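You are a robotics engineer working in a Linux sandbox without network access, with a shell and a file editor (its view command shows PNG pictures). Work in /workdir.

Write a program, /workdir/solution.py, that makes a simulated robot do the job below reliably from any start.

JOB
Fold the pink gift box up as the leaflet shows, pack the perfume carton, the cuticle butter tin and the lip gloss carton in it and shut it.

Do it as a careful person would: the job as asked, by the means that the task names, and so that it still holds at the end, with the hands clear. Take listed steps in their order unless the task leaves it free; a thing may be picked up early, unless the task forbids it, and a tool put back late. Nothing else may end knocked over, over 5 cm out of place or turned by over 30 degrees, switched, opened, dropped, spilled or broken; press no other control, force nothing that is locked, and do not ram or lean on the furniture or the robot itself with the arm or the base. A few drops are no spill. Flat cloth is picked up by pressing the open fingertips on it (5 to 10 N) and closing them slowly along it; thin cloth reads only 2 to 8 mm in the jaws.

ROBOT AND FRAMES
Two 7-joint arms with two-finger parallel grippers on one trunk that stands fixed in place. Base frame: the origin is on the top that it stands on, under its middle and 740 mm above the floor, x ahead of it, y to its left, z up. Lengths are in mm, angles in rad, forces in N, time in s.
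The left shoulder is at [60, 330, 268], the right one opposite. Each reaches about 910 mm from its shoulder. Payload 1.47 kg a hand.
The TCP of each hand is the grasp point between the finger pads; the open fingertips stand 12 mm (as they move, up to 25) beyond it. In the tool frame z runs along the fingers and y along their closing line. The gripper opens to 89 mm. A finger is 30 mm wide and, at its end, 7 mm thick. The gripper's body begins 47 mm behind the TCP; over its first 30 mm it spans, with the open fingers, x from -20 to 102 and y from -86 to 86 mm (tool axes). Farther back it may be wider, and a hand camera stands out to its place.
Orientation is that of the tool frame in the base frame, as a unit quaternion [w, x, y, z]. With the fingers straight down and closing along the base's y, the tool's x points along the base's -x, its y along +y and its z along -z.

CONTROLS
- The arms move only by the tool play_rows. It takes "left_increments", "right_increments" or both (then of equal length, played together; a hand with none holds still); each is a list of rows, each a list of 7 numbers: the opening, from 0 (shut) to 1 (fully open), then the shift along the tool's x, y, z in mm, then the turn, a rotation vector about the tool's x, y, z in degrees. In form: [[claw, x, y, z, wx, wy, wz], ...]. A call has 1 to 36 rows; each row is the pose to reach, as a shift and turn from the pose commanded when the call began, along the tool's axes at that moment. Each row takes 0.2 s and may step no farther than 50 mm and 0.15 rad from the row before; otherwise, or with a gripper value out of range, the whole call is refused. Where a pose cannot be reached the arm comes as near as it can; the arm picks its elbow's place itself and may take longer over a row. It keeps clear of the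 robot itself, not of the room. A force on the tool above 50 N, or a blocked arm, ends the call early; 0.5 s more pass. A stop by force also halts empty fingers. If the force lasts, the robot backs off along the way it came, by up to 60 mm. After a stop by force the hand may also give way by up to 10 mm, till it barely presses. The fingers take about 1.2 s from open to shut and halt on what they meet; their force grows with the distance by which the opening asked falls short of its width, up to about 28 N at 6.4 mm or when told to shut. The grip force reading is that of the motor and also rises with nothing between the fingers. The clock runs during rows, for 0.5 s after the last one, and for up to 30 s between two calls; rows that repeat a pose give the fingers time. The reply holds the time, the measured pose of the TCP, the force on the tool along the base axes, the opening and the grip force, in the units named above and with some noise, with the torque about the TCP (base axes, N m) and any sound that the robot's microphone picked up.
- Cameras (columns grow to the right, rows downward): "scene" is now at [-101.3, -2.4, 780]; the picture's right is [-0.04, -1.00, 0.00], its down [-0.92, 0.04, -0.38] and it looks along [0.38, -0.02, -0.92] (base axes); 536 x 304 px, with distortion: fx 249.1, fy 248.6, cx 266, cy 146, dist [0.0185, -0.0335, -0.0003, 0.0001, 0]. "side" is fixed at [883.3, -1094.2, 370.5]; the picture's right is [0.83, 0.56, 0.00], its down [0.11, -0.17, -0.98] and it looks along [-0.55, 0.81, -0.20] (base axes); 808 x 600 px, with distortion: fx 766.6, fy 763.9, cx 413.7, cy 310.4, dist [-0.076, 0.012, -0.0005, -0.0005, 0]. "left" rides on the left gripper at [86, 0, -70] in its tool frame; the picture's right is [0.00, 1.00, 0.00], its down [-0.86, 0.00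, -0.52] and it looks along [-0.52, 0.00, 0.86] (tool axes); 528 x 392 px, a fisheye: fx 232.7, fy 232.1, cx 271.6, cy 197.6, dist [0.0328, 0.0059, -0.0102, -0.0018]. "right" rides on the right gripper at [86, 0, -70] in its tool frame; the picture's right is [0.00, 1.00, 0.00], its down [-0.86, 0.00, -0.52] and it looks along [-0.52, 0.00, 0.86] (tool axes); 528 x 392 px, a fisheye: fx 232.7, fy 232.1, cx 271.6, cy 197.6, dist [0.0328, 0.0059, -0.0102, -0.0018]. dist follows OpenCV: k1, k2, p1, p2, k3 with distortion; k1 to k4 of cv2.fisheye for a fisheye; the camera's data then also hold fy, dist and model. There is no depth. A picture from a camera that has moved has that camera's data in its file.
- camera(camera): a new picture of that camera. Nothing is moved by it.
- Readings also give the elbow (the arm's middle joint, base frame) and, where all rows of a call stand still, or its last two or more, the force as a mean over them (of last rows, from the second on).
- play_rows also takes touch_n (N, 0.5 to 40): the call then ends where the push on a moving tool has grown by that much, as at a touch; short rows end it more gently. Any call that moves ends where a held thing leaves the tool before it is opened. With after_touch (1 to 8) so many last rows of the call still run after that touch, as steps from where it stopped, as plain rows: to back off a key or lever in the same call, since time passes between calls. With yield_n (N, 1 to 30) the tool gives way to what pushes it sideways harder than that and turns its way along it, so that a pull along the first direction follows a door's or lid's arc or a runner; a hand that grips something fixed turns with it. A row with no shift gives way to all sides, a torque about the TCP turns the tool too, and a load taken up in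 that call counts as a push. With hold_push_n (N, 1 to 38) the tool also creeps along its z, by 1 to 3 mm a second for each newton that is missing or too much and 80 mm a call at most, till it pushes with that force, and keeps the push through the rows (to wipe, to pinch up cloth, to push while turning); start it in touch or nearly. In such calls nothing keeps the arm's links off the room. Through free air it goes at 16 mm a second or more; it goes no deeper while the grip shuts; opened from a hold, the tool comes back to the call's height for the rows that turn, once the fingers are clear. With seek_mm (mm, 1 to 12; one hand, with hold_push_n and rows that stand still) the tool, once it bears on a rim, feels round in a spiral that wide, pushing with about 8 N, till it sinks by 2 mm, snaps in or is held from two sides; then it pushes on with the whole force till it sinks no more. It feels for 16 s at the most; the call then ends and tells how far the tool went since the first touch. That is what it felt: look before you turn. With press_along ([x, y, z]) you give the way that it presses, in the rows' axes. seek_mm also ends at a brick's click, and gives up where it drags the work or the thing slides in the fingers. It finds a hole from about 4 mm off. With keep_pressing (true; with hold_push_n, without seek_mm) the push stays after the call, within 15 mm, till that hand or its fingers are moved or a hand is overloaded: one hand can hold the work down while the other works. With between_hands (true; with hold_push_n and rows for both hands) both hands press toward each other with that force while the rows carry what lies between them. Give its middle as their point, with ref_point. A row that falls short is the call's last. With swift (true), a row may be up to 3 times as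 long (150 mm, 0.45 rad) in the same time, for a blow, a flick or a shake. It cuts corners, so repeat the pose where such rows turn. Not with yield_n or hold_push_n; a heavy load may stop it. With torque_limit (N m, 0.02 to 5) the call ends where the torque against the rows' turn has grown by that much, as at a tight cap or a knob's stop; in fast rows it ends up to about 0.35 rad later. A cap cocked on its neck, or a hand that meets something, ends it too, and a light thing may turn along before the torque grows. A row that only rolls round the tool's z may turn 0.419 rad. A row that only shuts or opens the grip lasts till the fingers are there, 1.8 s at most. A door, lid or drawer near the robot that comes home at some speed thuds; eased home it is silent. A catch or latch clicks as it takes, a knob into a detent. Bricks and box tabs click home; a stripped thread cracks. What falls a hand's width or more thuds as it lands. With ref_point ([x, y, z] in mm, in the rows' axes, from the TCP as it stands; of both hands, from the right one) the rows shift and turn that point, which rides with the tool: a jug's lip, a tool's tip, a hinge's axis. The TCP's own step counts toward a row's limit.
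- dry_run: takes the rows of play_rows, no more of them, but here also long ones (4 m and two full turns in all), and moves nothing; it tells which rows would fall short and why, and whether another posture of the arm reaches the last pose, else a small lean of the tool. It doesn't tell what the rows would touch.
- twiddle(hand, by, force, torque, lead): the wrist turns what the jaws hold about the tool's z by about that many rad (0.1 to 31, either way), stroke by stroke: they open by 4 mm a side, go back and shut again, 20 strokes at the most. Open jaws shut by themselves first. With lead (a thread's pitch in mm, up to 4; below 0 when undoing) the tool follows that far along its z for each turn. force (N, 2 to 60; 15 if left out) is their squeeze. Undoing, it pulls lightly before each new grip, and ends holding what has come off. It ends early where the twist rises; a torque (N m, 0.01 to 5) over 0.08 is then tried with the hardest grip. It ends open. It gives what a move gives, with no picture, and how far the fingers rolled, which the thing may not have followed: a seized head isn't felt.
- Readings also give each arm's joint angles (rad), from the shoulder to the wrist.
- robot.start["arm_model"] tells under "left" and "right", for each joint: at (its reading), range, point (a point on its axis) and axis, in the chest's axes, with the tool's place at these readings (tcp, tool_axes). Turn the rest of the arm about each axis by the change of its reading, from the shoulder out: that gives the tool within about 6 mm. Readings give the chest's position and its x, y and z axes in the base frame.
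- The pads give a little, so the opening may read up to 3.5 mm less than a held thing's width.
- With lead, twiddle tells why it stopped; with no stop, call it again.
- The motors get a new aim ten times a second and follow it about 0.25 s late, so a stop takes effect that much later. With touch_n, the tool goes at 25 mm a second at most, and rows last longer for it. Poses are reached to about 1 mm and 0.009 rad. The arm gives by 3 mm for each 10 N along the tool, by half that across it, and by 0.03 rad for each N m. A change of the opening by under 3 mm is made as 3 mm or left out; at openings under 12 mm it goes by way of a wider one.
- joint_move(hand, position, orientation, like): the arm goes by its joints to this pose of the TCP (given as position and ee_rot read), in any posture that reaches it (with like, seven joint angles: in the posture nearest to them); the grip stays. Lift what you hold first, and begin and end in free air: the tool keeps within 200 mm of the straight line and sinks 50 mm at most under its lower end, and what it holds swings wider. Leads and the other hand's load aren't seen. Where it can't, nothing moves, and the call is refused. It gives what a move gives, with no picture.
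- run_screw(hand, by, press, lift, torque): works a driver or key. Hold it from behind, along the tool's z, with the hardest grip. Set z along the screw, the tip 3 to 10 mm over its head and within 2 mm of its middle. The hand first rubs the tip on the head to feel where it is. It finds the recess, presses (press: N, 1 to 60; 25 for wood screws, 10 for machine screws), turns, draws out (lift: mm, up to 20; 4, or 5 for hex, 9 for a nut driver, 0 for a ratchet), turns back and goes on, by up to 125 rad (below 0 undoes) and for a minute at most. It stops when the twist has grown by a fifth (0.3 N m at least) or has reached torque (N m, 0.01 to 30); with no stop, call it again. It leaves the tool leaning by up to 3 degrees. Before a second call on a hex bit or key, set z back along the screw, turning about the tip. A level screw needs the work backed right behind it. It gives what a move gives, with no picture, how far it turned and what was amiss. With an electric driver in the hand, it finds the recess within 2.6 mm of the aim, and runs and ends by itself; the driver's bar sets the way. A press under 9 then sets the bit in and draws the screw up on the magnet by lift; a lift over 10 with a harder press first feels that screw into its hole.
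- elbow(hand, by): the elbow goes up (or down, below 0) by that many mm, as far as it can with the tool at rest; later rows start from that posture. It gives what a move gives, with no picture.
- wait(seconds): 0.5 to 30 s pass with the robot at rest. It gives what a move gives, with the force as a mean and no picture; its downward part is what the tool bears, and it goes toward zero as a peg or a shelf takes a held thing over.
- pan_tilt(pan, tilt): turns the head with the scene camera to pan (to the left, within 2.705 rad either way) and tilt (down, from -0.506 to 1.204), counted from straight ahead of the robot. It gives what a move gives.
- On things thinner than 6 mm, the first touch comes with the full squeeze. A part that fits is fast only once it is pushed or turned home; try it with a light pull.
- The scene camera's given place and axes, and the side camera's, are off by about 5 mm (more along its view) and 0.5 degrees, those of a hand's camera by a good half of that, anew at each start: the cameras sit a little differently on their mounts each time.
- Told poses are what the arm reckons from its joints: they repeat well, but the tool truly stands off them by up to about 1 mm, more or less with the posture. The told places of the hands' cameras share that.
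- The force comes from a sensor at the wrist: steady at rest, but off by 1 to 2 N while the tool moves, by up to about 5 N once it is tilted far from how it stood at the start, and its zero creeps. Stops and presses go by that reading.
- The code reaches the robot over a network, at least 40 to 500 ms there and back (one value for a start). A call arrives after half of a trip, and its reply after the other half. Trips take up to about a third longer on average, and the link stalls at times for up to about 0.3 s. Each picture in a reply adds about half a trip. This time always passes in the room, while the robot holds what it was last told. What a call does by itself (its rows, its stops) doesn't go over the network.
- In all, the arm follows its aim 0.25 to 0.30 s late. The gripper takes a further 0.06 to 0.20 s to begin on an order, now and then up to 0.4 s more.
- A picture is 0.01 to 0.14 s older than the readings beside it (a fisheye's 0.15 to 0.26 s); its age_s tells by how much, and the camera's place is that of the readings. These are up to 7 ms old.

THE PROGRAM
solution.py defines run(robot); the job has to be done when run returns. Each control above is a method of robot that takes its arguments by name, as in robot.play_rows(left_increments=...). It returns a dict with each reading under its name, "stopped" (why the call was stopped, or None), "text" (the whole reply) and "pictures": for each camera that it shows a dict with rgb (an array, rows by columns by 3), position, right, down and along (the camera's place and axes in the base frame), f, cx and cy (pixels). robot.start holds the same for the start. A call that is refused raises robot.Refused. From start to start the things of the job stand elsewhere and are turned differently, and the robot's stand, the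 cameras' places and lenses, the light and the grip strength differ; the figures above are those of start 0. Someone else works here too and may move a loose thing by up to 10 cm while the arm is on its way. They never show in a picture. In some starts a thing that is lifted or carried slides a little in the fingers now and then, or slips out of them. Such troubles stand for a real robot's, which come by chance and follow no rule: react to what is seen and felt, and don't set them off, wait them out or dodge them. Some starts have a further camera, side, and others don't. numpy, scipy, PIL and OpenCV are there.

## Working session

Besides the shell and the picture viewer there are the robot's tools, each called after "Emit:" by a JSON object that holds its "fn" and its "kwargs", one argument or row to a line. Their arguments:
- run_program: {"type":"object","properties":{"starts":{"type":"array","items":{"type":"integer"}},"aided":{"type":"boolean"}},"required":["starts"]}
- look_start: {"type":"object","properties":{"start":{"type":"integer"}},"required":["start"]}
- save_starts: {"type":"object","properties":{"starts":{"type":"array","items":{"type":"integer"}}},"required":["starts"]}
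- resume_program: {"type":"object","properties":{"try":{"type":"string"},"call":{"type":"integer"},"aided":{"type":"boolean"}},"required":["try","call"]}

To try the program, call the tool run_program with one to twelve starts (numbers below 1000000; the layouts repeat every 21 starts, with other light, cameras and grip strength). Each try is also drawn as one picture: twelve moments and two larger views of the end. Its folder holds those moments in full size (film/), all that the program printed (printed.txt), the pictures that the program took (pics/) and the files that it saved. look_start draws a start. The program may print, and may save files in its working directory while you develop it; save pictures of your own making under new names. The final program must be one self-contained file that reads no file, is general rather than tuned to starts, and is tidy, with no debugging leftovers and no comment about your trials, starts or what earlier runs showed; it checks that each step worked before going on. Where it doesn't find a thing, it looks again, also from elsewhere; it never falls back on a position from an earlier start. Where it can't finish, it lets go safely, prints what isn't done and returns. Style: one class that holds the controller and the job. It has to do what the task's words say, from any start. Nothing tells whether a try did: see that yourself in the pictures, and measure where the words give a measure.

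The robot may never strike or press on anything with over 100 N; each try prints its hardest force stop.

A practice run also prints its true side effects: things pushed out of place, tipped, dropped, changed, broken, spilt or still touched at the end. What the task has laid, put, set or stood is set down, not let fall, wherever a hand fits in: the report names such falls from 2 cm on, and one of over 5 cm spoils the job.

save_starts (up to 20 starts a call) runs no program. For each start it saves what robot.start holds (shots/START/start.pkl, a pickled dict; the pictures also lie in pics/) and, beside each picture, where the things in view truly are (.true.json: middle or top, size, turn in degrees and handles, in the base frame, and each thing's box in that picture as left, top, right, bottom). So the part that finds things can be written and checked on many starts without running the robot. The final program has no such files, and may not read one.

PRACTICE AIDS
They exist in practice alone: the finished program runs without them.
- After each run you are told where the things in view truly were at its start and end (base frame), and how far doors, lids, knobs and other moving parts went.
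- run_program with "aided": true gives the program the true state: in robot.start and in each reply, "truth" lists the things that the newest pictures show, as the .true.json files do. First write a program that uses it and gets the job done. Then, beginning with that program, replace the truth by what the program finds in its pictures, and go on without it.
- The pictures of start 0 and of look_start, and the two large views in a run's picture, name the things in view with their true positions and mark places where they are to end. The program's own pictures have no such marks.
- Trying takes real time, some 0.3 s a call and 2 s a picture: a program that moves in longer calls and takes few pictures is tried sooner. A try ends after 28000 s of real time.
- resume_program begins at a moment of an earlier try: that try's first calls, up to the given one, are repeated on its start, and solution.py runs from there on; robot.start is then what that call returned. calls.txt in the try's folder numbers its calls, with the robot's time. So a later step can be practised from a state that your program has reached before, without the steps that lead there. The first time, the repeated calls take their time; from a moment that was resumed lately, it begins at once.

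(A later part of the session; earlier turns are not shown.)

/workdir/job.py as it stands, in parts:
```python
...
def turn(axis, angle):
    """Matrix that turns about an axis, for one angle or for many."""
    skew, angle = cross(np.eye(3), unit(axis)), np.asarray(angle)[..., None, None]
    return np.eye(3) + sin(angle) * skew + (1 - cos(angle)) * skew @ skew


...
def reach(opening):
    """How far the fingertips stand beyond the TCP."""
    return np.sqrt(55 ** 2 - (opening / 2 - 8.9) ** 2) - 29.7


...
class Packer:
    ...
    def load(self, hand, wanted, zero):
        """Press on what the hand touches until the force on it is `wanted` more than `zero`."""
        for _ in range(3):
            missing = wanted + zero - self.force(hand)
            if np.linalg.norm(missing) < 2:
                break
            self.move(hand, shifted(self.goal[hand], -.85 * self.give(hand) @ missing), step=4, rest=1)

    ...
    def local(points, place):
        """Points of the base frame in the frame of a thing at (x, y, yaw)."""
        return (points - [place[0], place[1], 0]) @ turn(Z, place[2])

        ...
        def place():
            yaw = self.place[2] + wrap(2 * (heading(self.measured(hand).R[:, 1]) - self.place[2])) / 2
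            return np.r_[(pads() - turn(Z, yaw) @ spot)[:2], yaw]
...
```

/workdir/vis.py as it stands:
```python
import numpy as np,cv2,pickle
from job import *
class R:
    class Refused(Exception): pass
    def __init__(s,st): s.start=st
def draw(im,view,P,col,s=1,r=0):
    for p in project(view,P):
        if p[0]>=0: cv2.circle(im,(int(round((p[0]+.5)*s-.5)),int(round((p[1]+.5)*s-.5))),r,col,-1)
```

```bash
cd /workdir && awk -F'[# ]' '$2>=205 && $2<=380' runs/083_start67/full.txt | cut -c1-260
```

```text
#209 [911/52]  view right 0.78 0.78 128 err u-2.5 v-0.4 y-0.4 tuck=24-3
#210 [913/53]  view left 0.84 0.89 206 err u-2.6 v-0.5 y-0.3 tuck=24-4
#210 [913/53] look 2 0.84 [ 158.   87. -165.] err u-2.6 v-0.5 y-0.3 tuck=24-4
#210 [913/53] STEP fold the back wall up
#210 [914/53] 99.2 right [160.4  88.2 194.7] (-1, 0, 155)
#210 [916/56] carry 4.4 [ 280. -180.   90.]
#212 [923/56] square right [ 1.3  0.3  0.   2.1 -0.1  0.8  1.1] [1.257, 0.257, 0.051, 2.089, -0.019, 0.796, 1.063] |  | l[ 0. -0.  0.] r[ 0. -0. -0.] [ 158.   87. -165.]
#214 [926/57]  confirm right 0.84 69 err u-1.7 v+1.1 y+0.3 tuck=24-3
#223 [962/57] square right [ 1.  -0.3  0.   2.3 -0.4  1.3 -1.6] [1.021, -0.192, -0.101, 2.286, -0.136, 1.19, -1.81] |  | l[-0.  0.  0.] r[-0.  0.  0.] [ 280. -177.   90.]
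#225 [964/58]  view right 0.85 0.85 146 err u-1.3 v-1.5 y+0.0 tuck=24-4
#225 [964/58] look 1 0.85 [ 280. -177.   90.] err u-1.3 v-1.5 y+0.0 tuck=24-4
#225 [964/58] 3.4 right [ 281.5 -178.3   90. ] (1, 55, 203)
#225 [965/58] carry 3.7 [ 280. -180.   90.]
#230 [979/58]  confirm left 0.69 35 err u+0.2 v-1.5 y+0.5 tuck=24-3
#236 [1012/59] square right [ 2.3 -0.5  0.   2.9  0.1  0.9 -1. ] [2.044, -0.38, 0.213, 2.878, -0.321, 0.941, -0.675] | tuck=24 | l[ 0. -2. 22.] r[-0. -0. -0.] [ 280. -177.   90.]
#237 [1025/59] up |  | l[ 0. -2. 22.] r[ 0. -0. -0.] [ 280. -177.   90.]
#240 [1048/59] over |  | l[ 1. -3. 21.] r[-0. -1.  0.] [ 280. -177.   90.]
#248 [1100/60] square right [-0.5 -0.5  0.   2.6  0.2  1.1  2.3] [-0.394, -0.431, -0.082, 2.618, 0.387, 1.187, 2.166] | be-=1 w-=1 | l[ 0. -0.  0.] r[-0. -0. -0.] [ 279. -175.   91.]
#249 [1102/61]  view right 0.90 0.90 139 err u-1.8 v-2.1 y-0.1 back=0+6 lid=-0-10 tuck=25-4 be-=1-4
#251 [1111/61] square right [-0.5 -0.7  0.   2.7 -0.1  1.4 -0.5] [-0.374, -0.552, -0.164, 2.676, 0.138, 1.386, -0.749] |  | l[1. 0. 0.] r[-0. -0. -0.] [ 279. -175.   91.]
#253 [1115/62]  view right 0.88 0.82 270 err u-1.3 v-1.8 y-0.1 back=0+4 lid=-0-6 be-=1-4 w-=1-6
#257 [1129/63] square right [ 1.2  0.4  0.   1.9 -0.2  1.5  1.5] [1.047, 0.239, 0.03, 1.868, 0.0, 1.463, 1.278] |  | l[ 0. -0.  0.] r[-0.  0. -0.] [ 279. -175.   91.]
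#259 [1135/66]  view right 0.86 0.80 433 err u-0.9 v-1.5 y-0.1 back=0+3 lid=-0-5 be-=1-3 w-=1-7
#261 [1146/69]  view right 0.85 0.81 570 err u-0.8 v-1.4 y-0.0 back=0+3 lid=-0-5 tuck=25+3 be-=1-3 w-=1-7
#263 [1160/73]  view right 0.83 0.70 707 err u-0.6 v-1.2 y+0.0 lid=-0-4 be+=0-3 w-=1-7
#263 [1160/73] look 5 0.83 [ 279. -175.   91.] err u-0.6 v-1.2 y+0.0 back=0+2 lid=-0-4 tuck=25+1 be+=0-3 w+=0-2 be-=1-2 w-=1-7
#263 [1160/73] STEP fold the back wall up
#263 [1160/73] 5.4 right [ 280.2 -175.6   91. ] (1, 55, 203)
#263 [1162/76] carry 4.4 [ 300. -160.   90.]
#265 [1175/76] square right [-0.3 -0.8  0.   2.4 -0.4  1.5  0.4] [-0.213, -0.714, -0.223, 2.454, -0.147, 1.388, 0.161] |  | l[0. 0. 0.] r[-0. -0. -0.] [ 279. -175.   91.]
#269 [1183/76]  confirm left 0.75 76 err u-0.1 v-0.6 y+0.3 lid=-0-4 be+=0-3 w-=1-7
#277 [1205/77] square left [ 1.2  0.2  0.   1.7 -0.1  1.2 -1.9] [1.148, 0.192, 0.038, 1.73, -0.003, 1.227, -1.948] |  | l[0. 0. 0.] r[0. 0. 0.] [ 301. -159.   90.]
#279 [1207/77]  view left 0.87 0.87 164 err u-0.3 v-0.8 y-0.3 lid=-0-6 be+=0-3 w-=1-6
#279 [1207/77] look 1 0.87 [ 301. -159.   90.] err u-0.3 v-0.8 y-0.3 lid=-0-6 be+=0-3 w-=1-6
#279 [1207/78] 4.9 right [ 301.8 -159.3   89.7] (1, 55, 155)
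#279 [1207/78] carry 4.5 [ 300. -160.   90.]
#283 [1231/78] square right [ 2.3 -0.7  0.   2.9  0.3  0.9 -1.3] [1.817, -0.386, 0.34, 2.876, -0.312, 0.888, -0.789] |  | l[0. 0. 1.] r[0. 0. 0.] [ 301. -159.   90.]
#287 [1242/79]  confirm left 0.74 70 err u+0.7 v-1.8 y+0.3 lid=-0-5 be+=0-4 w+=0-3 w-=1-6
#291 [1261/79] up | i+=1 | l[-2.  0. 20.] r[-0. -0.  0.] [ 301. -159.   90.]
#294 [1285/79] over |  | l[-1.  2. 23.] r[ 0. -0.  0.] [ 301. -159.   90.]
#301 [1328/80]  view right 0.90 0.90 139 err u-1.2 v-2.0 y-0.3 back=0+6 lid=-0-10 be+=0-3 w+=0-3 be-=1-4 w-=1-7
#307 [1354/83]  view right 0.83 0.74 279 err u-0.2 v-1.4 y-0.3 back=0+5 lid=-0-7 tuck=25-4 be+=0-4 w+=0-4 w-=1-4
#310 [1368/86]  view right 0.85 0.82 411 err u-0.0 v-1.3 y-0.3 back=0+3 lid=-0-5 be+=0-4 w+=0-3
#312 [1379/87] square right [-0.3 -0.9  0.   2.7 -0.3  1.4 -0.1] [-0.028, -0.567, -0.396, 2.669, 0.072, 1.323, -0.569] |  | l[0. 0. 1.] r[ 0. -0. -0.] [ 300. -157.   90.]
#313 [1383/90]  view right 0.86 0.86 548 err u-0.3 v-1.3 y-0.3 back=0+3 lid=-0-4 w-=1-3
#314 [1391/95]  view left 0.89 0.96 754 err u-0.1 v-1.4 y-0.3 lid=-0-3 w+=0-3 w-=1-3
#314 [1391/95] look 5 0.89 [ 300. -157.   90.] err u-0.1 v-1.4 y-0.3 back=0+2 lid=-0-3 tuck=25+0 be+=0-2 w+=0-3 be-=1-2 w-=1-3
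#314 [1391/95] STEP fold the back wall up
#314 [1392/95] 5.3 right [ 301.4 -157.1   89.7] (1, 55, 155)
#314 [1394/98] carry 4.5 [ 300. -160.   90.]
#317 [1408/98]  confirm left 0.76 76 err u-0.0 v-0.7 y+0.0 lid=-0-3 w+=0-3 w-=1-3
#327 [1434/99] square left [ 1.2  0.2  0.   1.7 -0.1  1.2 -1.9] [1.1, 0.187, 0.093, 1.744, -0.017, 1.211, -1.944] |  | l[0. 0. 1.] r[-0. -0. -0.] [ 300. -160.   90.]
#328 [1436/99]  view left 0.88 0.88 164 err u+0.3 v-1.3 y-0.2 lid=-0-6 w+=0-3 w-=1-3
#328 [1436/99] look 1 0.88 [ 300. -160.   90.] err u+0.3 v-1.3 y-0.2 lid=-0-6 w+=0-3 w-=1-3
#328 [1436/100] 4.5 right [ 301.3 -159.7   89.8] (1, 55, 155)
#328 [1437/100] carry 4.5 [ 300. -160.   90.]
#333 [1457/101] square right [ 2.2 -0.5  0.   2.9  0.   0.9 -1.1] [1.922, -0.372, 0.223, 2.873, -0.365, 0.899, -0.75] |  | l[0. 0. 1.] r[-0.  0. -0.] [ 300. -160.   90.]
#337 [1467/101]  confirm left 0.75 69 err u+0.9 v-2.3 y+0.4 back=0+3 lid=-0-4 be+=0-3 w+=0-3 w-=1-3
#341 [1486/101] up |  | l[-2. -0. 22.] r[-0.  0.  0.] [ 300. -160.   90.]
#344 [1506/101] over |  | l[-1. -0. 22.] r[-0.  0.  0.] [ 300. -160.   90.]
#350 [1542/103]  view right 0.90 0.90 139 err u-1.2 v-2.1 y-0.5 back=0+6 lid=-0-10 be+=0-3 w+=0-3 be-=1-4 w-=1-3
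#352 [1552/103] square right [-0.4 -0.8  0.   2.7 -0.2  1.3 -0.3] [-0.199, -0.543, -0.239, 2.667, 0.143, 1.339, -0.641] |  | l[ 1. -0.  1.] r[ 0. -0. -0.] [ 298. -155.   91.]
#353 [1557/105]  view right 0.91 0.87 272 err u-0.8 v-2.0 y-0.5 back=0+4 lid=-0-6 tuck=25+3 be-=1-5 w-=1-5
#357 [1573/106] square right [ 1.3 -0.3  0.   2.3 -0.   1.3 -0.8] [1.272, -0.194, 0.134, 2.313, -0.239, 1.363, -0.611] |  | l[0. 0. 0.] r[ 0.  0. -0.] [ 298. -155.   91.]
#359 [1578/109]  view right 0.84 0.71 411 err u-0.5 v-1.6 y-0.4 back=0+3 lid=-0-5 be-=1-3 w-=1-3
#364 [1596/113]  view right 0.85 0.83 548 err u-0.2 v-1.7 y-0.4 back=0+3 lid=-0-4
#365 [1604/118]  view left 0.89 0.96 751 err u-0.0 v-1.7 y-0.4 lid=-0-4 w+=0-3
#365 [1604/118] look 5 0.89 [ 298. -155.   91.] err u-0.0 v-1.7 y-0.4 back=0+2 lid=-0-4 tuck=25+1 be+=0-2 w+=0-3 be-=1-2 w-=1-2
#365 [1604/118] STEP fold the back wall up
#365 [1605/118] 4.6 right [ 299.7 -155.    90.6] (1, 55, 155)
#365 [1608/121] carry 4.5 [ 300. -160.   90.]
#367 [1619/122]* route left 6.3
#368 [1624/122]*   ! the left forearm leant on something, up to 24 N
#368 [1624/122]   ! stopped in row 13 (left hand): the arm was blocked (forearm on something outside); the commanded pose is now the measured one
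#368 [1624/122]* PRINT Trying again to fold the back wall up: stopped in row 13 (left hand): the arm was blocked (forearm on something outside); the commanded pose is now the measured one
#369 [1626/122]*   ! the left forearm leant on something, up to 15 N
#370 [1629/123]  view right 0.89 0.89 147 err u-0.6 v-0.6 y-0.5 lid=-0-4 w+=0-3
#370 [1629/123] look 1 0.89 [ 298. -155.   91.] err u-0.6 v-0.6 y-0.5 lid=-0-4 w+=0-3
#370 [1629/123] STEP fold the back wall up
#370 [1629/123] 18.3 right [ 298.6 -155.6   90.5] (1, 55, 155)
#370 [1632/126] carry 7.6 [140. -60. 210.]
#371 [1637/126]*   ! the left forearm leant on something, up to 18 N
#372 [1639/126]*   ! the left forearm leant on something, up to 17 N
#372 [1639/126] square right [ 0.2  0.1  0.   1.3  0.1  1.7 -0.1] [0.337, 0.115, -0.084, 1.316, 0.01, 1.71, -0.014] |  | l[ 0. -0.  1.] r[ 0.  0. -0.] [ 298. -155.   91.]
#373 [1640/126]*   ! the left forearm leant on something, up to 44 N
#373 [1640/126]   ! stopped in row 3 (left hand): the arm was blocked (forearm on something outside); the commanded pose is now the measured one
#373 [1640/126]* PRINT Trying again to fold the back wall up: stopped in row 3 (left hand): the arm was blocked (forearm on something outside); the commanded pose is now the measured one
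#374 [1645/127]*   ! the left forearm leant on something, up to 19 N
#375 [1646/127]  view right 0.93 0.93 156 err u+0.3 v-0.9 y-0.5 lid=-0-5 w+=0-3
#375 [1646/127] look 1 0.93 [ 298. -155.   91.] err u+0.3 v-0.9 y-0.5 lid=-0-5 w+=0-3
#375 [1646/127]* PRINT Stopped: could not fold the back wall up. Not done: fold the box up, pack the presents, shut the box.
```

```bash
cd /workdir && awk -F'[# ]' '$2>=248 && $2<=392' runs/083_start66/full.txt | grep -v " view " | cut -c1-240
```

```text
#250 [999/57] look 2 0.83 [ 159.   86. -165.] err u-2.3 v-1.5 y-0.5 tuck=25-3
#250 [999/57] STEP fold the back wall up
#250 [999/57] 98.5 right [160.9  88.1 194.5] (-1, 0, 155)
#250 [1002/60] carry 4.5 [ 280. -180.   90.]
#252 [1010/60] square right [ 1.3  0.3  0.   2.1 -0.1  0.8  1.1] [1.255, 0.248, 0.052, 2.096, -0.019, 0.794, 1.061] |  | l[-0.  0.  0.] r[-0. -0. -0.] [ 159.   86. -165.]
#253 [1011/60]  confirm right 0.81 74 err u-2.1 v+0.5 y+0.1 tuck=25-3
#262 [1047/61] square right [ 1.2 -0.5  0.   2.4 -0.5  1.3 -1.8] [1.297, -0.321, -0.134, 2.412, -0.204, 1.157, -2.056] | tuck=25 | l[0. 0. 0.] r[ 0. -0.  0.] [ 280. -177.   90.]
#264 [1049/61] look 1 0.83 [ 280. -177.   90.] err u+0.2 v-2.1 y-0.1 tuck=25-3
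#264 [1049/61] 3.3 right [ 282.1 -176.8   89.9] (1, 55, 203)
#264 [1050/62] carry 3.9 [ 280. -180.   90.]
#268 [1066/62]  confirm left 0.70 36 err u+1.6 v-3.5 y+0.6 tuck=25-3
#274 [1094/62] square right [ 2.3 -0.5  0.   2.9 -0.   0.9 -0.9] [2.068, -0.374, 0.185, 2.876, -0.346, 0.942, -0.658] |  | l[-2. -2. 20.] r[ 0. -0.  0.] [ 280. -177.   90.]
#276 [1106/62] up |  | l[-2. -2. 20.] r[0. 0. 0.] [ 281. -177.   90.]
#279 [1129/62] over |  | l[-2. -2. 20.] r[-0. -0.  0.] [ 281. -177.   90.]
#287 [1173/63] square right [-0.4 -0.5  0.   2.6  0.2  1.1  2.3] [-0.37, -0.426, -0.096, 2.616, 0.382, 1.178, 2.18] | be-=1 | l[-0.  0.  1.] r[ 0. -0.  0.] [ 279. -174.   91.]
#291 [1185/65] square right [-0.5 -0.7  0.   2.7 -0.1  1.4 -0.5] [-0.368, -0.56, -0.162, 2.681, 0.14, 1.377, -0.745] |  | l[0. 0. 1.] r[ 0. -0. -0.] [ 279. -174.   91.]
#295 [1199/67] square right [ 1.3 -0.6  0.   2.4  0.1  1.4 -0.9] [1.108, -0.286, 0.332, 2.388, -0.175, 1.367, -0.614] |  | l[0. 0. 1.] r[-0. -0.  0.] [ 279. -174.   91.]
#302 [1232/77]* look 5 0.72 [ 279. -174.   91.] err u-0.4 v-1.8 y-0.2 back=0+2 lid=-0-3 tuck=26+1 be+=0-2 w+=0-2 be-=1-2 w-=0-9
#302 [1232/77] STEP fold the back wall up
#302 [1232/77] 5.6 right [ 280.8 -174.3   90.8] (1, 55, 203)
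#302 [1235/80] carry 3.9 [140. -60. 210.]
#304 [1246/80] square right [-0.1  0.1  0.   1.3  0.1  1.7 -0.1] [-0.017, 0.108, 0.023, 1.326, -0.005, 1.702, -0.003] |  | l[-0.  0.  0.] r[-0. -0.  0.] [ 279. -174.   91.]
#308 [1254/80]  confirm left 0.73 66 err u-0.2 v+0.2 y+0.3 lid=-0-3 w-=0-9
#316 [1289/81]* look 1 0.84 [ 140.  -59. -150.] err u-1.3 v-0.0 y-0.3 lid=-0-4 w-=0-8
#316 [1289/81] 2.0 right [141.1 -58.3 209.7] (-1, 0, 203)
#316 [1290/82] carry 2.4 [140. -60. 210.]
#318 [1297/82] square left [ 0.8 -0.   0.   2.5  0.1  0.7  1.2] [1.283, -0.016, -0.506, 2.492, 0.143, 0.702, 1.183] |  | l[1. 0. 1.] r[-0. -0.  0.] [ 140.  -59. -150.]
#320 [1299/82]  confirm left 0.70 39 err u-2.7 v-0.2 y-0.4 lid=-0-3 w-=0-8
#325 [1331/82] up |  | l[ 1. -1. 22.] r[-0.  0. -0.] [ 140.  -59. -151.]
#328 [1357/82] over |  | l[ 1. -1. 22.] r[-0. -0.  0.] [ 140.  -59. -151.]
#333 [1387/83] square left [0.7 0.2 0.  1.9 0.5 1.2 2.2] [0.712, 0.209, -0.003, 1.943, 0.428, 1.182, 2.283] | tuck=26 | l[1. 0. 1.] r[-0.  0.  0.] [ 137.  -55. -150.]
#344 [1426/90] square right [ 1.1  0.2  0.   1.9 -0.1  1.5  0.1] [1.07, 0.162, 0.023, 1.894, 0.012, 1.513, 0.052] |  | l[1. 0. 1.] r[-0.  0.  0.] [ 137.  -55. -150.]
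#347 [1441/97] look 5 0.85 [ 137.  -55. -150.] err u-1.8 v+0.8 y-0.4 back=0+2 lid=0-3 tuck=26-1 be+=0-1 w+=-0-1 be-=1-4 w-=0-4
#347 [1441/97] STEP fold the back wall up
#347 [1441/97] 3.6 right [139.  -54.8 209.6] (-1, 0, 203)
#347 [1444/100] carry 2.4 [140. -60. 210.]
#349 [1453/100]  confirm right 0.78 75 err u-1.7 v+1.6 y-0.1 be-=1-4 w-=0-5
#358 [1471/101] look 1 0.86 [ 138.  -60. -150.] err u-1.5 v+0.6 y-0.6 lid=0-3 be-=1-4 w-=0-4
#358 [1471/101] 2.2 right [139.6 -59.8 209.4] (-1, 0, 203)
#358 [1471/102] carry 2.4 [140. -60. 210.]
#360 [1478/102] square right [-0.1 -0.8  0.   2.6 -0.4  1.3  0.4] [-0.003, -0.684, -0.215, 2.639, -0.154, 1.182, 0.148] |  | l[0. 0. 1.] r[-0.  0.  0.] [ 138.  -60. -150.]
#364 [1487/102]  confirm left 0.71 38 err u-2.2 v+0.3 y-0.3 lid=0-3 be-=1-4 w-=0-4
#370 [1510/103] up |  | l[ 3. -0. 22.] r[-0. -0. -0.] [ 138.  -60. -150.]
#373 [1532/103] over |  | l[ 3. -0. 22.] r[-0.  0. -0.] [ 138.  -60. -150.]
#387 [1596/110] square right [ 1.1  0.2  0.   1.9 -0.   1.5  0.1] [1.021, 0.15, 0.075, 1.911, 0.0, 1.506, 0.056] |  | l[0. 0. 1.] r[-1. -0.  0.] [ 137.  -59. -150.]
#390 [1616/119] look 5 0.87 [ 137.  -59. -150.] err u-1.9 v+0.4 y-0.1 back=0+2 lid=0-3 tuck=26-1 be+=0-0 w+=-1+0 be-=1-4 w-=0-4
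#390 [1616/119] STEP fold the back wall up
#390 [1617/119] 2.0 right [138.8 -58.4 209.9] (-1, 0, 203)
#390 [1621/122] carry 2.4 [140. -60. 210.]
#392 [1634/123] square right [ 0.2 -0.5  0.   2.1 -0.2  1.5  0.2] [0.176, -0.426, -0.138, 2.079, -0.054, 1.485, 0.051] |  | l[0. 0. 1.] r[-1.  0.  0.] [ 137.  -59. -150.]
```

```bash
cd /workdir && cat > t8.py <<'E'
import pickle,sys,numpy as np
from job import *
np.set_printoptions(precision=1,suppress=True,linewidth=200)
run,a,b=sys.argv[1],int(sys.argv[2]),int(sys.argv[3]); hand=sys.argv[4]; place=np.array(eval(sys.argv[5]),float)
L=pickle.load(open(f'runs/{run}/log.pkl','rb'))
for k in range(a,b):
    r=L[k-1]
    if hand+'_position' not in r: continue
    w,x,y,z=r[hand+'_ee_rot']; R=Rotation.from_quat([x,y,z,w]).as_matrix(); p=np.array(r[hand+'_position'])
    tip=p+R[:,2]*reach(r[hand+'_opening'])
    B=turn(Z,place[2])
    print(k,r['t'],'tip',Packer.local(tip,place),'z',(R[:,2]@B).round(2).tolist(),'x',(R[:,0]@B).round(2).tolist(),'o',r[hand+'_opening'],'F',np.array(r[hand+'_wrist_force'])@B,r['stopped'])
E
python t8.py 083_start67 234 243 right "(280,-177,90)"; sed -n 234,243p runs/083_start67/calls.txt | cut -c1-200; grep -n "up |" runs/083_start{77,82,64}/full.txt | cut -c1-200; grep -E "STEP fold the back" -B1 runs/083_start{77,82,64,78}/full.txt | cut -c1-220
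```

```text
234 672.0 tip [ 66.4 204.6 195.5] z [-0.0, -0.12, -0.99] x [0.11, 0.99, -0.12] o 0.0 F [ 0.2 -0.2  0. ] None
235 676.0 tip [ 53.4 292.5  59.1] z [-0.0, -0.42, -0.91] x [0.0, 0.91, -0.42] o 0.0 F [-0.   0.3  0.4] None
236 677.9 tip [ 53.3 292.4  59.2] z [-0.0, -0.42, -0.91] x [0.0, 0.91, -0.42] o 0.0 F [-0.4 -0.1 -0.1] None
237 683.4 tip [ 53.5  -8.3 190.1] z [0.0, -0.0, -1.0] x [-0.0, 1.0, -0.0] o 0.0 F [ 0.2 -0.3 -0.1] None
238 689.4 tip [ 53.5  -8.2 190.1] z [0.0, -0.0, -1.0] x [-0.0, 1.0, -0.0] o 0.0 F [ 0.1 -0.1 -0.1] None
239 693.0 tip [ 53.3 226.5 144. ] z [0.0, -0.2, -0.98] x [0.0, 0.98, -0.2] o 0.0 F [-0.2 -0.2 -0.1] None
240 698.4 tip [54.5 -5.9 56.5] z [0.0, 0.0, -1.0] x [-0.01, 1.0, -0.0] o 0.0 F [ 0.  -0.6  0.1] None
241 707.3 tip [54.3 -5.8 56.5] z [0.0, -0.0, -1.0] x [-0.01, 1.0, -0.0] o 0.0 F [ 0.1 -0.4  0. ] None
242 711.9 tip [ 53.  132.3 218.9] z [0.0, -0.28, -0.96] x [-0.0, 0.96, -0.28] o 0.0 F [ 0.1 -0.1  0. ] None
234 672.0 s play_rows
235 676.0 s play_rows
236 677.9 s joint_move
237 683.4 s play_rows
238 689.4 s wait
239 693.0 s play_rows
240 698.4 s play_rows
241 707.3 s wait
242 711.9 s play_rows
243 713.5 s play_rows
runs/083_start77/full.txt:115:#264 [1002/65] up | tuck=33 i-=1 lid=11 back=98 | l[ 1.  1. 21.] r[-1.  1.  1.] [ 178.  140. -165.]
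runs/083_start82/full.txt:124:#282 [1027/65] up | t-=-1 tuck=34 i-=1 lid=10 back=98 | l[ 2.  0. 23.] r[-1.  1.  0.] [ 180.  140. -165.]
runs/083_start64/full.txt:61:#152 [666/45] up | t-=-1 tuck=35 i-=1 lid=11 back=98 | l[ 3. -0. 22.] r[-1.  1.  1.] [ 201.  -98. -150.]
runs/083_start77/full.txt-#237 [915/59] look 2 0.81 [ 177.   85. -165.] err u-1.6 v-0.1 y-0.3 tuck=24-4
runs/083_start77/full.txt:#237 [915/59] STEP fold the back wall up
--
runs/083_start82/full.txt-#252 [930/59] look 2 0.84 [ 181.   87. -165.] err u-0.1 v-2.2 y-0.6 tuck=25-4
runs/083_start82/full.txt:#252 [930/59] STEP fold the back wall up
--
runs/083_start64/full.txt-#135 [589/40] look 2 0.80 [ 197. -109. -164.] err u+0.4 v-0.2 y+0.4 tuck=26+2
runs/083_start64/full.txt:#135 [589/40] STEP fold the back wall up
--
runs/083_start78/full.txt-#126 [513/37] look 2 0.85 [ 218. -128. -165.] err u+0.3 v+1.2 y+0.6 tuck=25+0
runs/083_start78/full.txt:#126 [513/37] STEP fold the back wall up
```

View /workdir/runs/083_start67/film.png

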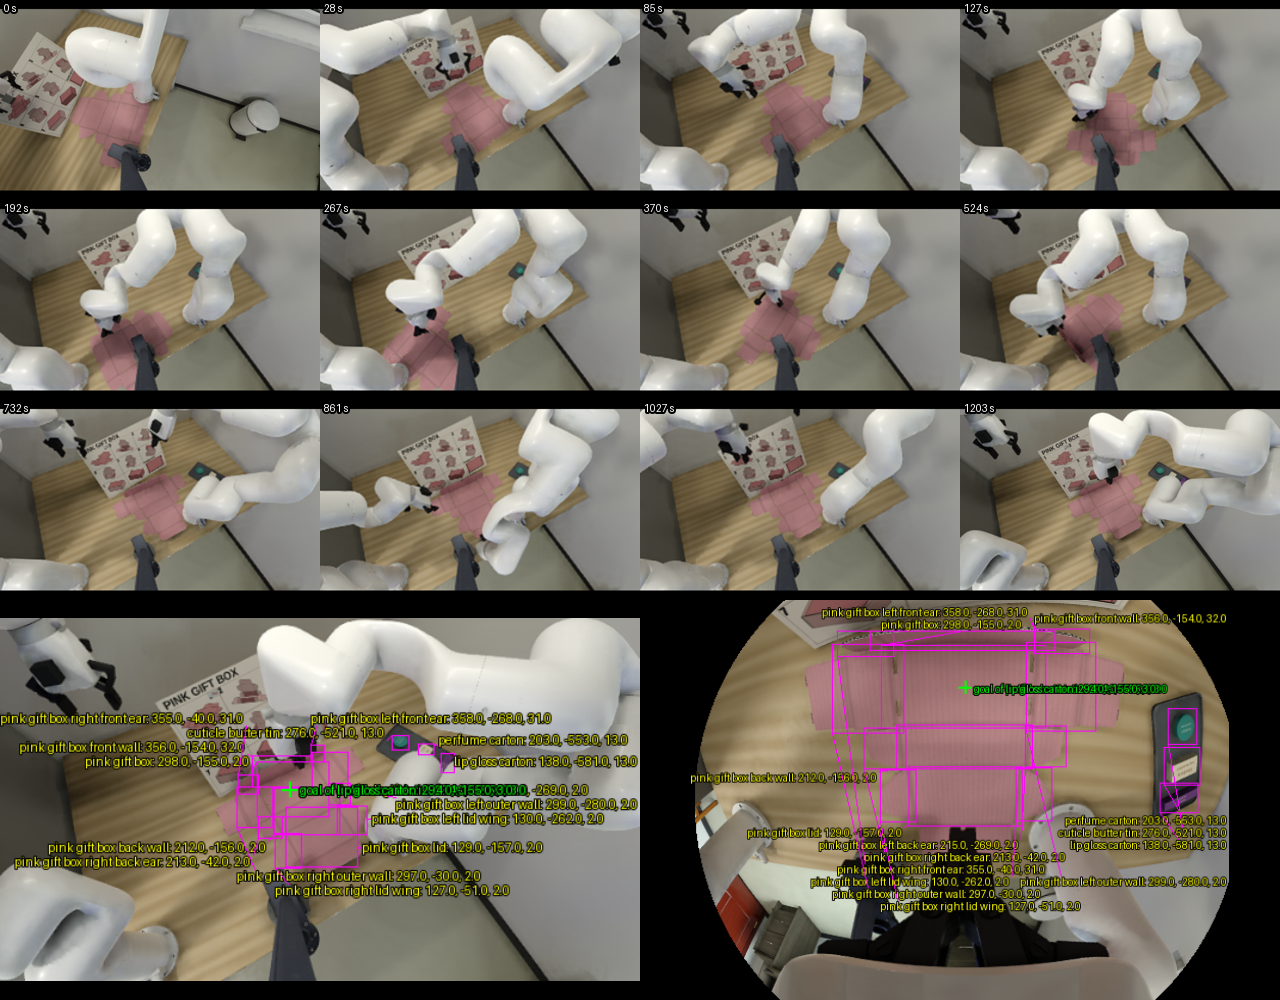

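```bash
cd /workdir && awk -F'[# ]' '$2>=30' runs/083_start74/full.txt | grep -v " view " | cut -c1-240; cat offline.py; cat why.py
```

```text
#34 [98/9] look 7 0.78 [ 103. -153.  -92.] err u-2.2 v+0.1 y-0.4 
#34 [99/10] STEP fold the front wall up
#34 [99/10] 75.1 right [ 103.2 -150.8  267.6] (-1, array([-1., -0., -0.]))
#34 [107/16] drag 0.3 right [-114.  130.    0.] [0. 0. 0.] -45
#36 [119/16] square right [ 1.  -0.2  0.   2.7 -0.1  0.6 -1.2] [1.023, -0.148, -0.003, 2.707, 0.003, 0.579, -1.278] |  | l[0. 0. 0.] r[-0.  0.  0.] [ 103. -153.  -92.]
#43 [141/17] square right [ 0.8 -0.2  0.   2.3  0.2  1.3  0.7] [0.749, -0.182, -0.003, 2.3, 0.298, 1.365, 0.639] |  | l[-0.  0.  0.] r[-1.  0.  0.] [  60.  -39. -134.]
#45 [143/17] look 1 0.80 [  60.  -39. -134.] err u-2.9 v-0.5 y-0.5 
#45 [143/17] 186.8 right [ 61.7 -36.6 225.5] (-1, array([1., 0., 0.]))
#45 [144/17] drag 0.2 right [-114.  130.    0.] [0. 0. 0.] -37
#55 [170/18] look 1 0.84 [  75.   41. -162.] err u-2.2 v-0.7 y+0.1 
#55 [170/18] 72.8 right [ 76.8  42.4 198.1] (-1, array([-1., -0., -0.]))
#55 [170/18] drag 0.2 right [-114.  130.    0.] [0. 0. 0.] -15
#62 [187/18]   ! stopped in row 3 (right hand): the held thing left the tool; the commanded pose is now the measured one
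#65 [192/19] look 1 0.77 [ 103.   81. -178.] err u-1.4 v-2.3 y-0.6 
#65 [192/19] 127.0 right [104.4  83.4 181.4] (-1, array([-1., -0., -0.]))
#65 [192/20] drag 1.0 left [-114.   42.    0.] [0. 0. 0.] -45
#67 [198/20] square right [ 0.8 -0.8  0.   2.2 -0.3  1.6  0.4] [0.812, -0.682, -0.192, 2.239, -0.117, 1.576, 0.141] |  | l[-0.  0.  0.] r[ 0.  0. -0.] [ 103.   81. -178.]
#74 [221/20]   ! stopped in row 3 (left hand): the held thing left the tool; the commanded pose is now the measured one
#77 [232/21] look 1 0.83 [150. 147. 145.] err u+0.1 v-2.5 y-0.7 
#77 [232/21] 148.2 right [151.4 149.  144.3] (-1, array([-1., -0., -0.]))
#77 [232/21] drag 0.2 right [-114.   42.    0.] [0. 0. 0.] -15
#77 [233/23]* PRINT Trying again to fold the front wall up: the left arm cannot make room
#80 [241/23] look 1 0.84 [150. 147. 145.] err u+0.3 v-2.7 y-0.8 
#80 [241/23] STEP fold the front wall up
#80 [241/23] 151.2 right [151.3 149.4 144.2] (-1, array([-1., -0., -0.]))
#80 [247/29] drag 0.3 right [-114.   42.    0.] [0. 0. 0.] -15
#80 [249/31]* PRINT Trying again to fold the front wall up: the left arm cannot make room
#81 [255/31]*   ! left hand out of reach, approached as far as the arm can: row 1 (row 1: the arm would meet the other arm; short by 33.0 mm and 0.0 rad)
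#82 [259/31] look 1 0.84 [150. 147. 145.] err u+0.4 v-2.7 y-0.8 
#82 [259/31] STEP fold the front wall up
#82 [259/31] 154.2 right [151.3 149.4 144.2] (-1, array([-1., -0., -0.]))
#82 [265/37] drag 0.3 right [-114.   42.    0.] [0. 0. 0.] -15
#82 [267/38]* PRINT Trying again to fold the front wall up: the left arm cannot make room
#83 [274/38]*   ! left hand out of reach, approached as far as the arm can: row 1 (row 1: the arm would meet the other arm; short by 38.0 mm and 0.0 rad)
#84 [277/39] look 1 0.84 [150. 147. 145.] err u+0.3 v-2.7 y-0.8 
#84 [277/39] STEP fold the front wall up
#84 [278/39] 157.1 right [151.3 149.4 144.2] (-1, array([-1., -0., -0.]))
#84 [283/44] drag 0.3 right [-114.   42.    0.] [0. 0. 0.] -15
#84 [285/46]* PRINT Trying again to fold the front wall up: the left arm cannot make room
#85 [291/46]*   ! left hand out of reach, approached as far as the arm can: row 1 (row 1: the arm would meet the other arm; short by 38.0 mm and 0.0 rad)
#86 [299/46] look 1 0.85 [150. 147. 145.] err u+0.3 v-2.7 y-0.9 
#86 [299/46] STEP fold the front wall up
#86 [299/46] 159.9 right [151.3 149.4 144.1] (-1, array([-1., -0., -0.]))
#86 [304/52] drag 0.3 right [-114.   42.    0.] [0. 0. 0.] -15
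#86 [306/53]* PRINT Trying again to fold the front wall up: the left arm cannot make room
#87 [321/53]*   ! left hand out of reach, approached as far as the arm can: row 1 (row 1: the arm would meet the other arm; short by 38.0 mm and 0.0 rad)
#88 [326/54] look 1 0.85 [150. 147. 145.] err u+0.3 v-2.7 y-0.8 
#88 [326/54]* PRINT Stopped: could not fold the front wall up. Not done: fold the box up, pack the presents, shut the box.
#89 [329/54]*   ! left hand out of reach, approached as far as the arm can: row 1 (row 1: the arm would meet the other arm; short by 38.0 mm and 0.0 rad)
import pickle,numpy as np
from job import *
from vis import R
ENV=pickle.load(open('/workdir/v/env.pkl','rb'))
class Stop(Exception): pass
class Off(Packer):
    def note(s,*a): pass
    def prepare(s,ways,shapes=(),**o): s.args=(ways,shapes,o); raise Stop
def make(k):
    d=Off(R(pickle.load(open(f'/workdir/shots/{k}/start.pkl','rb'))))
    for n,v in ENV[k].items(): setattr(d,n,v[0] if n=='table' else v)
    return d
def ways(d,f,*a):
    try: f(*a)
    except Stop: return d.args

def from_run(run,n,state=None):
    """Packer at call n of a run, with the state saved at or before it"""
    import glob
    k=int(run.split('start')[1].split('_')[0].strip('/'))%21
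    d=Off(R(pickle.load(open(f'/workdir/shots/{min(k,19)}/start.pkl','rb'))))
    f=state or [x for x in sorted(glob.glob(run+'/at*.pkl')) if int(x[-8:-4])<=n][-1]
    for a,v in pickle.load(open(f,'rb')).items(): setattr(d,a,v[0] if a=='table' and isinstance(v,tuple) else v)
    L=[x for x in pickle.load(open(run+'/log.pkl','rb'))[:n] if 'left_position' in x]
    d.reading=L[-1]; d.goal={h:d.measured(h) for h in HANDS}
    return d
from offline import *
def arm_terms(d,hand,pose):
    balls,roll,strain=d.posture(hand,pose); c,r=balls[:-4,:3],balls[:-4,3]
    return dict(p=pose.p.round(),strain=round(float(strain),1),roll=int(roll),wall=int((d.off_walls(c)-r).min()),leaf=int((d.off_leaflet(c)-r).min()),post=int(d.gap(balls[:-4],POST)),own=int(d.gap(balls[:16],balls[-7:])),col=int(d.gap(balls[:20],COLUMN[OTHER[hand]])),tray=int((d.off_tray(c)-r).min()),cost=round(float(d.arm_cost(hand,pose)[0]),1)),balls
def fmt(t): return ' '.join(f'{k}={v}' for k,v in t.items())
def explain(d,ways,shapes,place):
    place=np.array(place,float); (c,),((way,hand),)=d.rate(ways,shapes,place[None]); pts=np.vstack([box_points({**d.folds,**s}) for s in ({},*shapes)]); w=spread(pts,place)
    print('cost %.1f'%c,hand,way.get('tag'),'box %.1f'%d.box_cost(pts,place[None])[0],'feet',d.off_edges(spread(grid((-75,75),(-40,40)),place)).min().round(),'wall',d.off_walls(w).min().round(),'leaf',d.off_leaflet(w).min().round(),'tray',d.off_tray(w).min().round())
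    hb=None
    if way.get('hold'): t,hb=arm_terms(d,OTHER[hand],placed(way['hold'],place)); print(' hold',fmt(t))
    W=way['work']
    for k in sorted(set(np.linspace(0,len(W)-1,6).round().astype(int))):
        P=placed(W[k],place); t,b=arm_terms(d,hand,P); print(' ',k,fmt(t),'gap',hb is not None and (int(min(d.gap(b[13:],hb),d.gap(b,hb[13:]))),int(d.gap(b[:13],hb[:13]))),'edge',int(d.off_edges(P.p)))
def show_route(d,hand,target,other=None):
    way,c=d.route(hand,target,other); print('cost',c)
    ob=other and d.posture(OTHER[hand],other)[0]
    for P in way: t,b=arm_terms(d,hand,P); print(fmt(t),other and int(d.gap(b,ob)))
def plot(d,places=(),s=.35):
    im=np.full((int(1400*s),int(1500*s),3),255,np.uint8); px=lambda P:np.c_[(750-P[:,1])*s,(850-P[:,0])*s].round().astype(np.int32)
    poly=lambda o,pl,c:cv2.polylines(im,[px(spread(np.c_[o,np.zeros(len(o))],pl))],True,c,1)
    poly(rectangle(*TABLE),d.table,(0,120,200)); poly(np.array(rectangle(420,152))+[0,76],d.leaflet,(255,0,0)); poly(rectangle(*TRAY),d.tray,(0,0,0))
    for c in ((0,0),(60,330),(60,-330)): cv2.circle(im,tuple(map(int,px(np.array([c]))[0])),int(55*s),(90,90,90),1)
    for pl,c in zip([d.place,*places],[(200,0,255),(0,160,0),(255,120,0),(0,0,0)]):
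        for n,(*_,o) in PANELS.items(): poly(o,pl,c)
    return im
```

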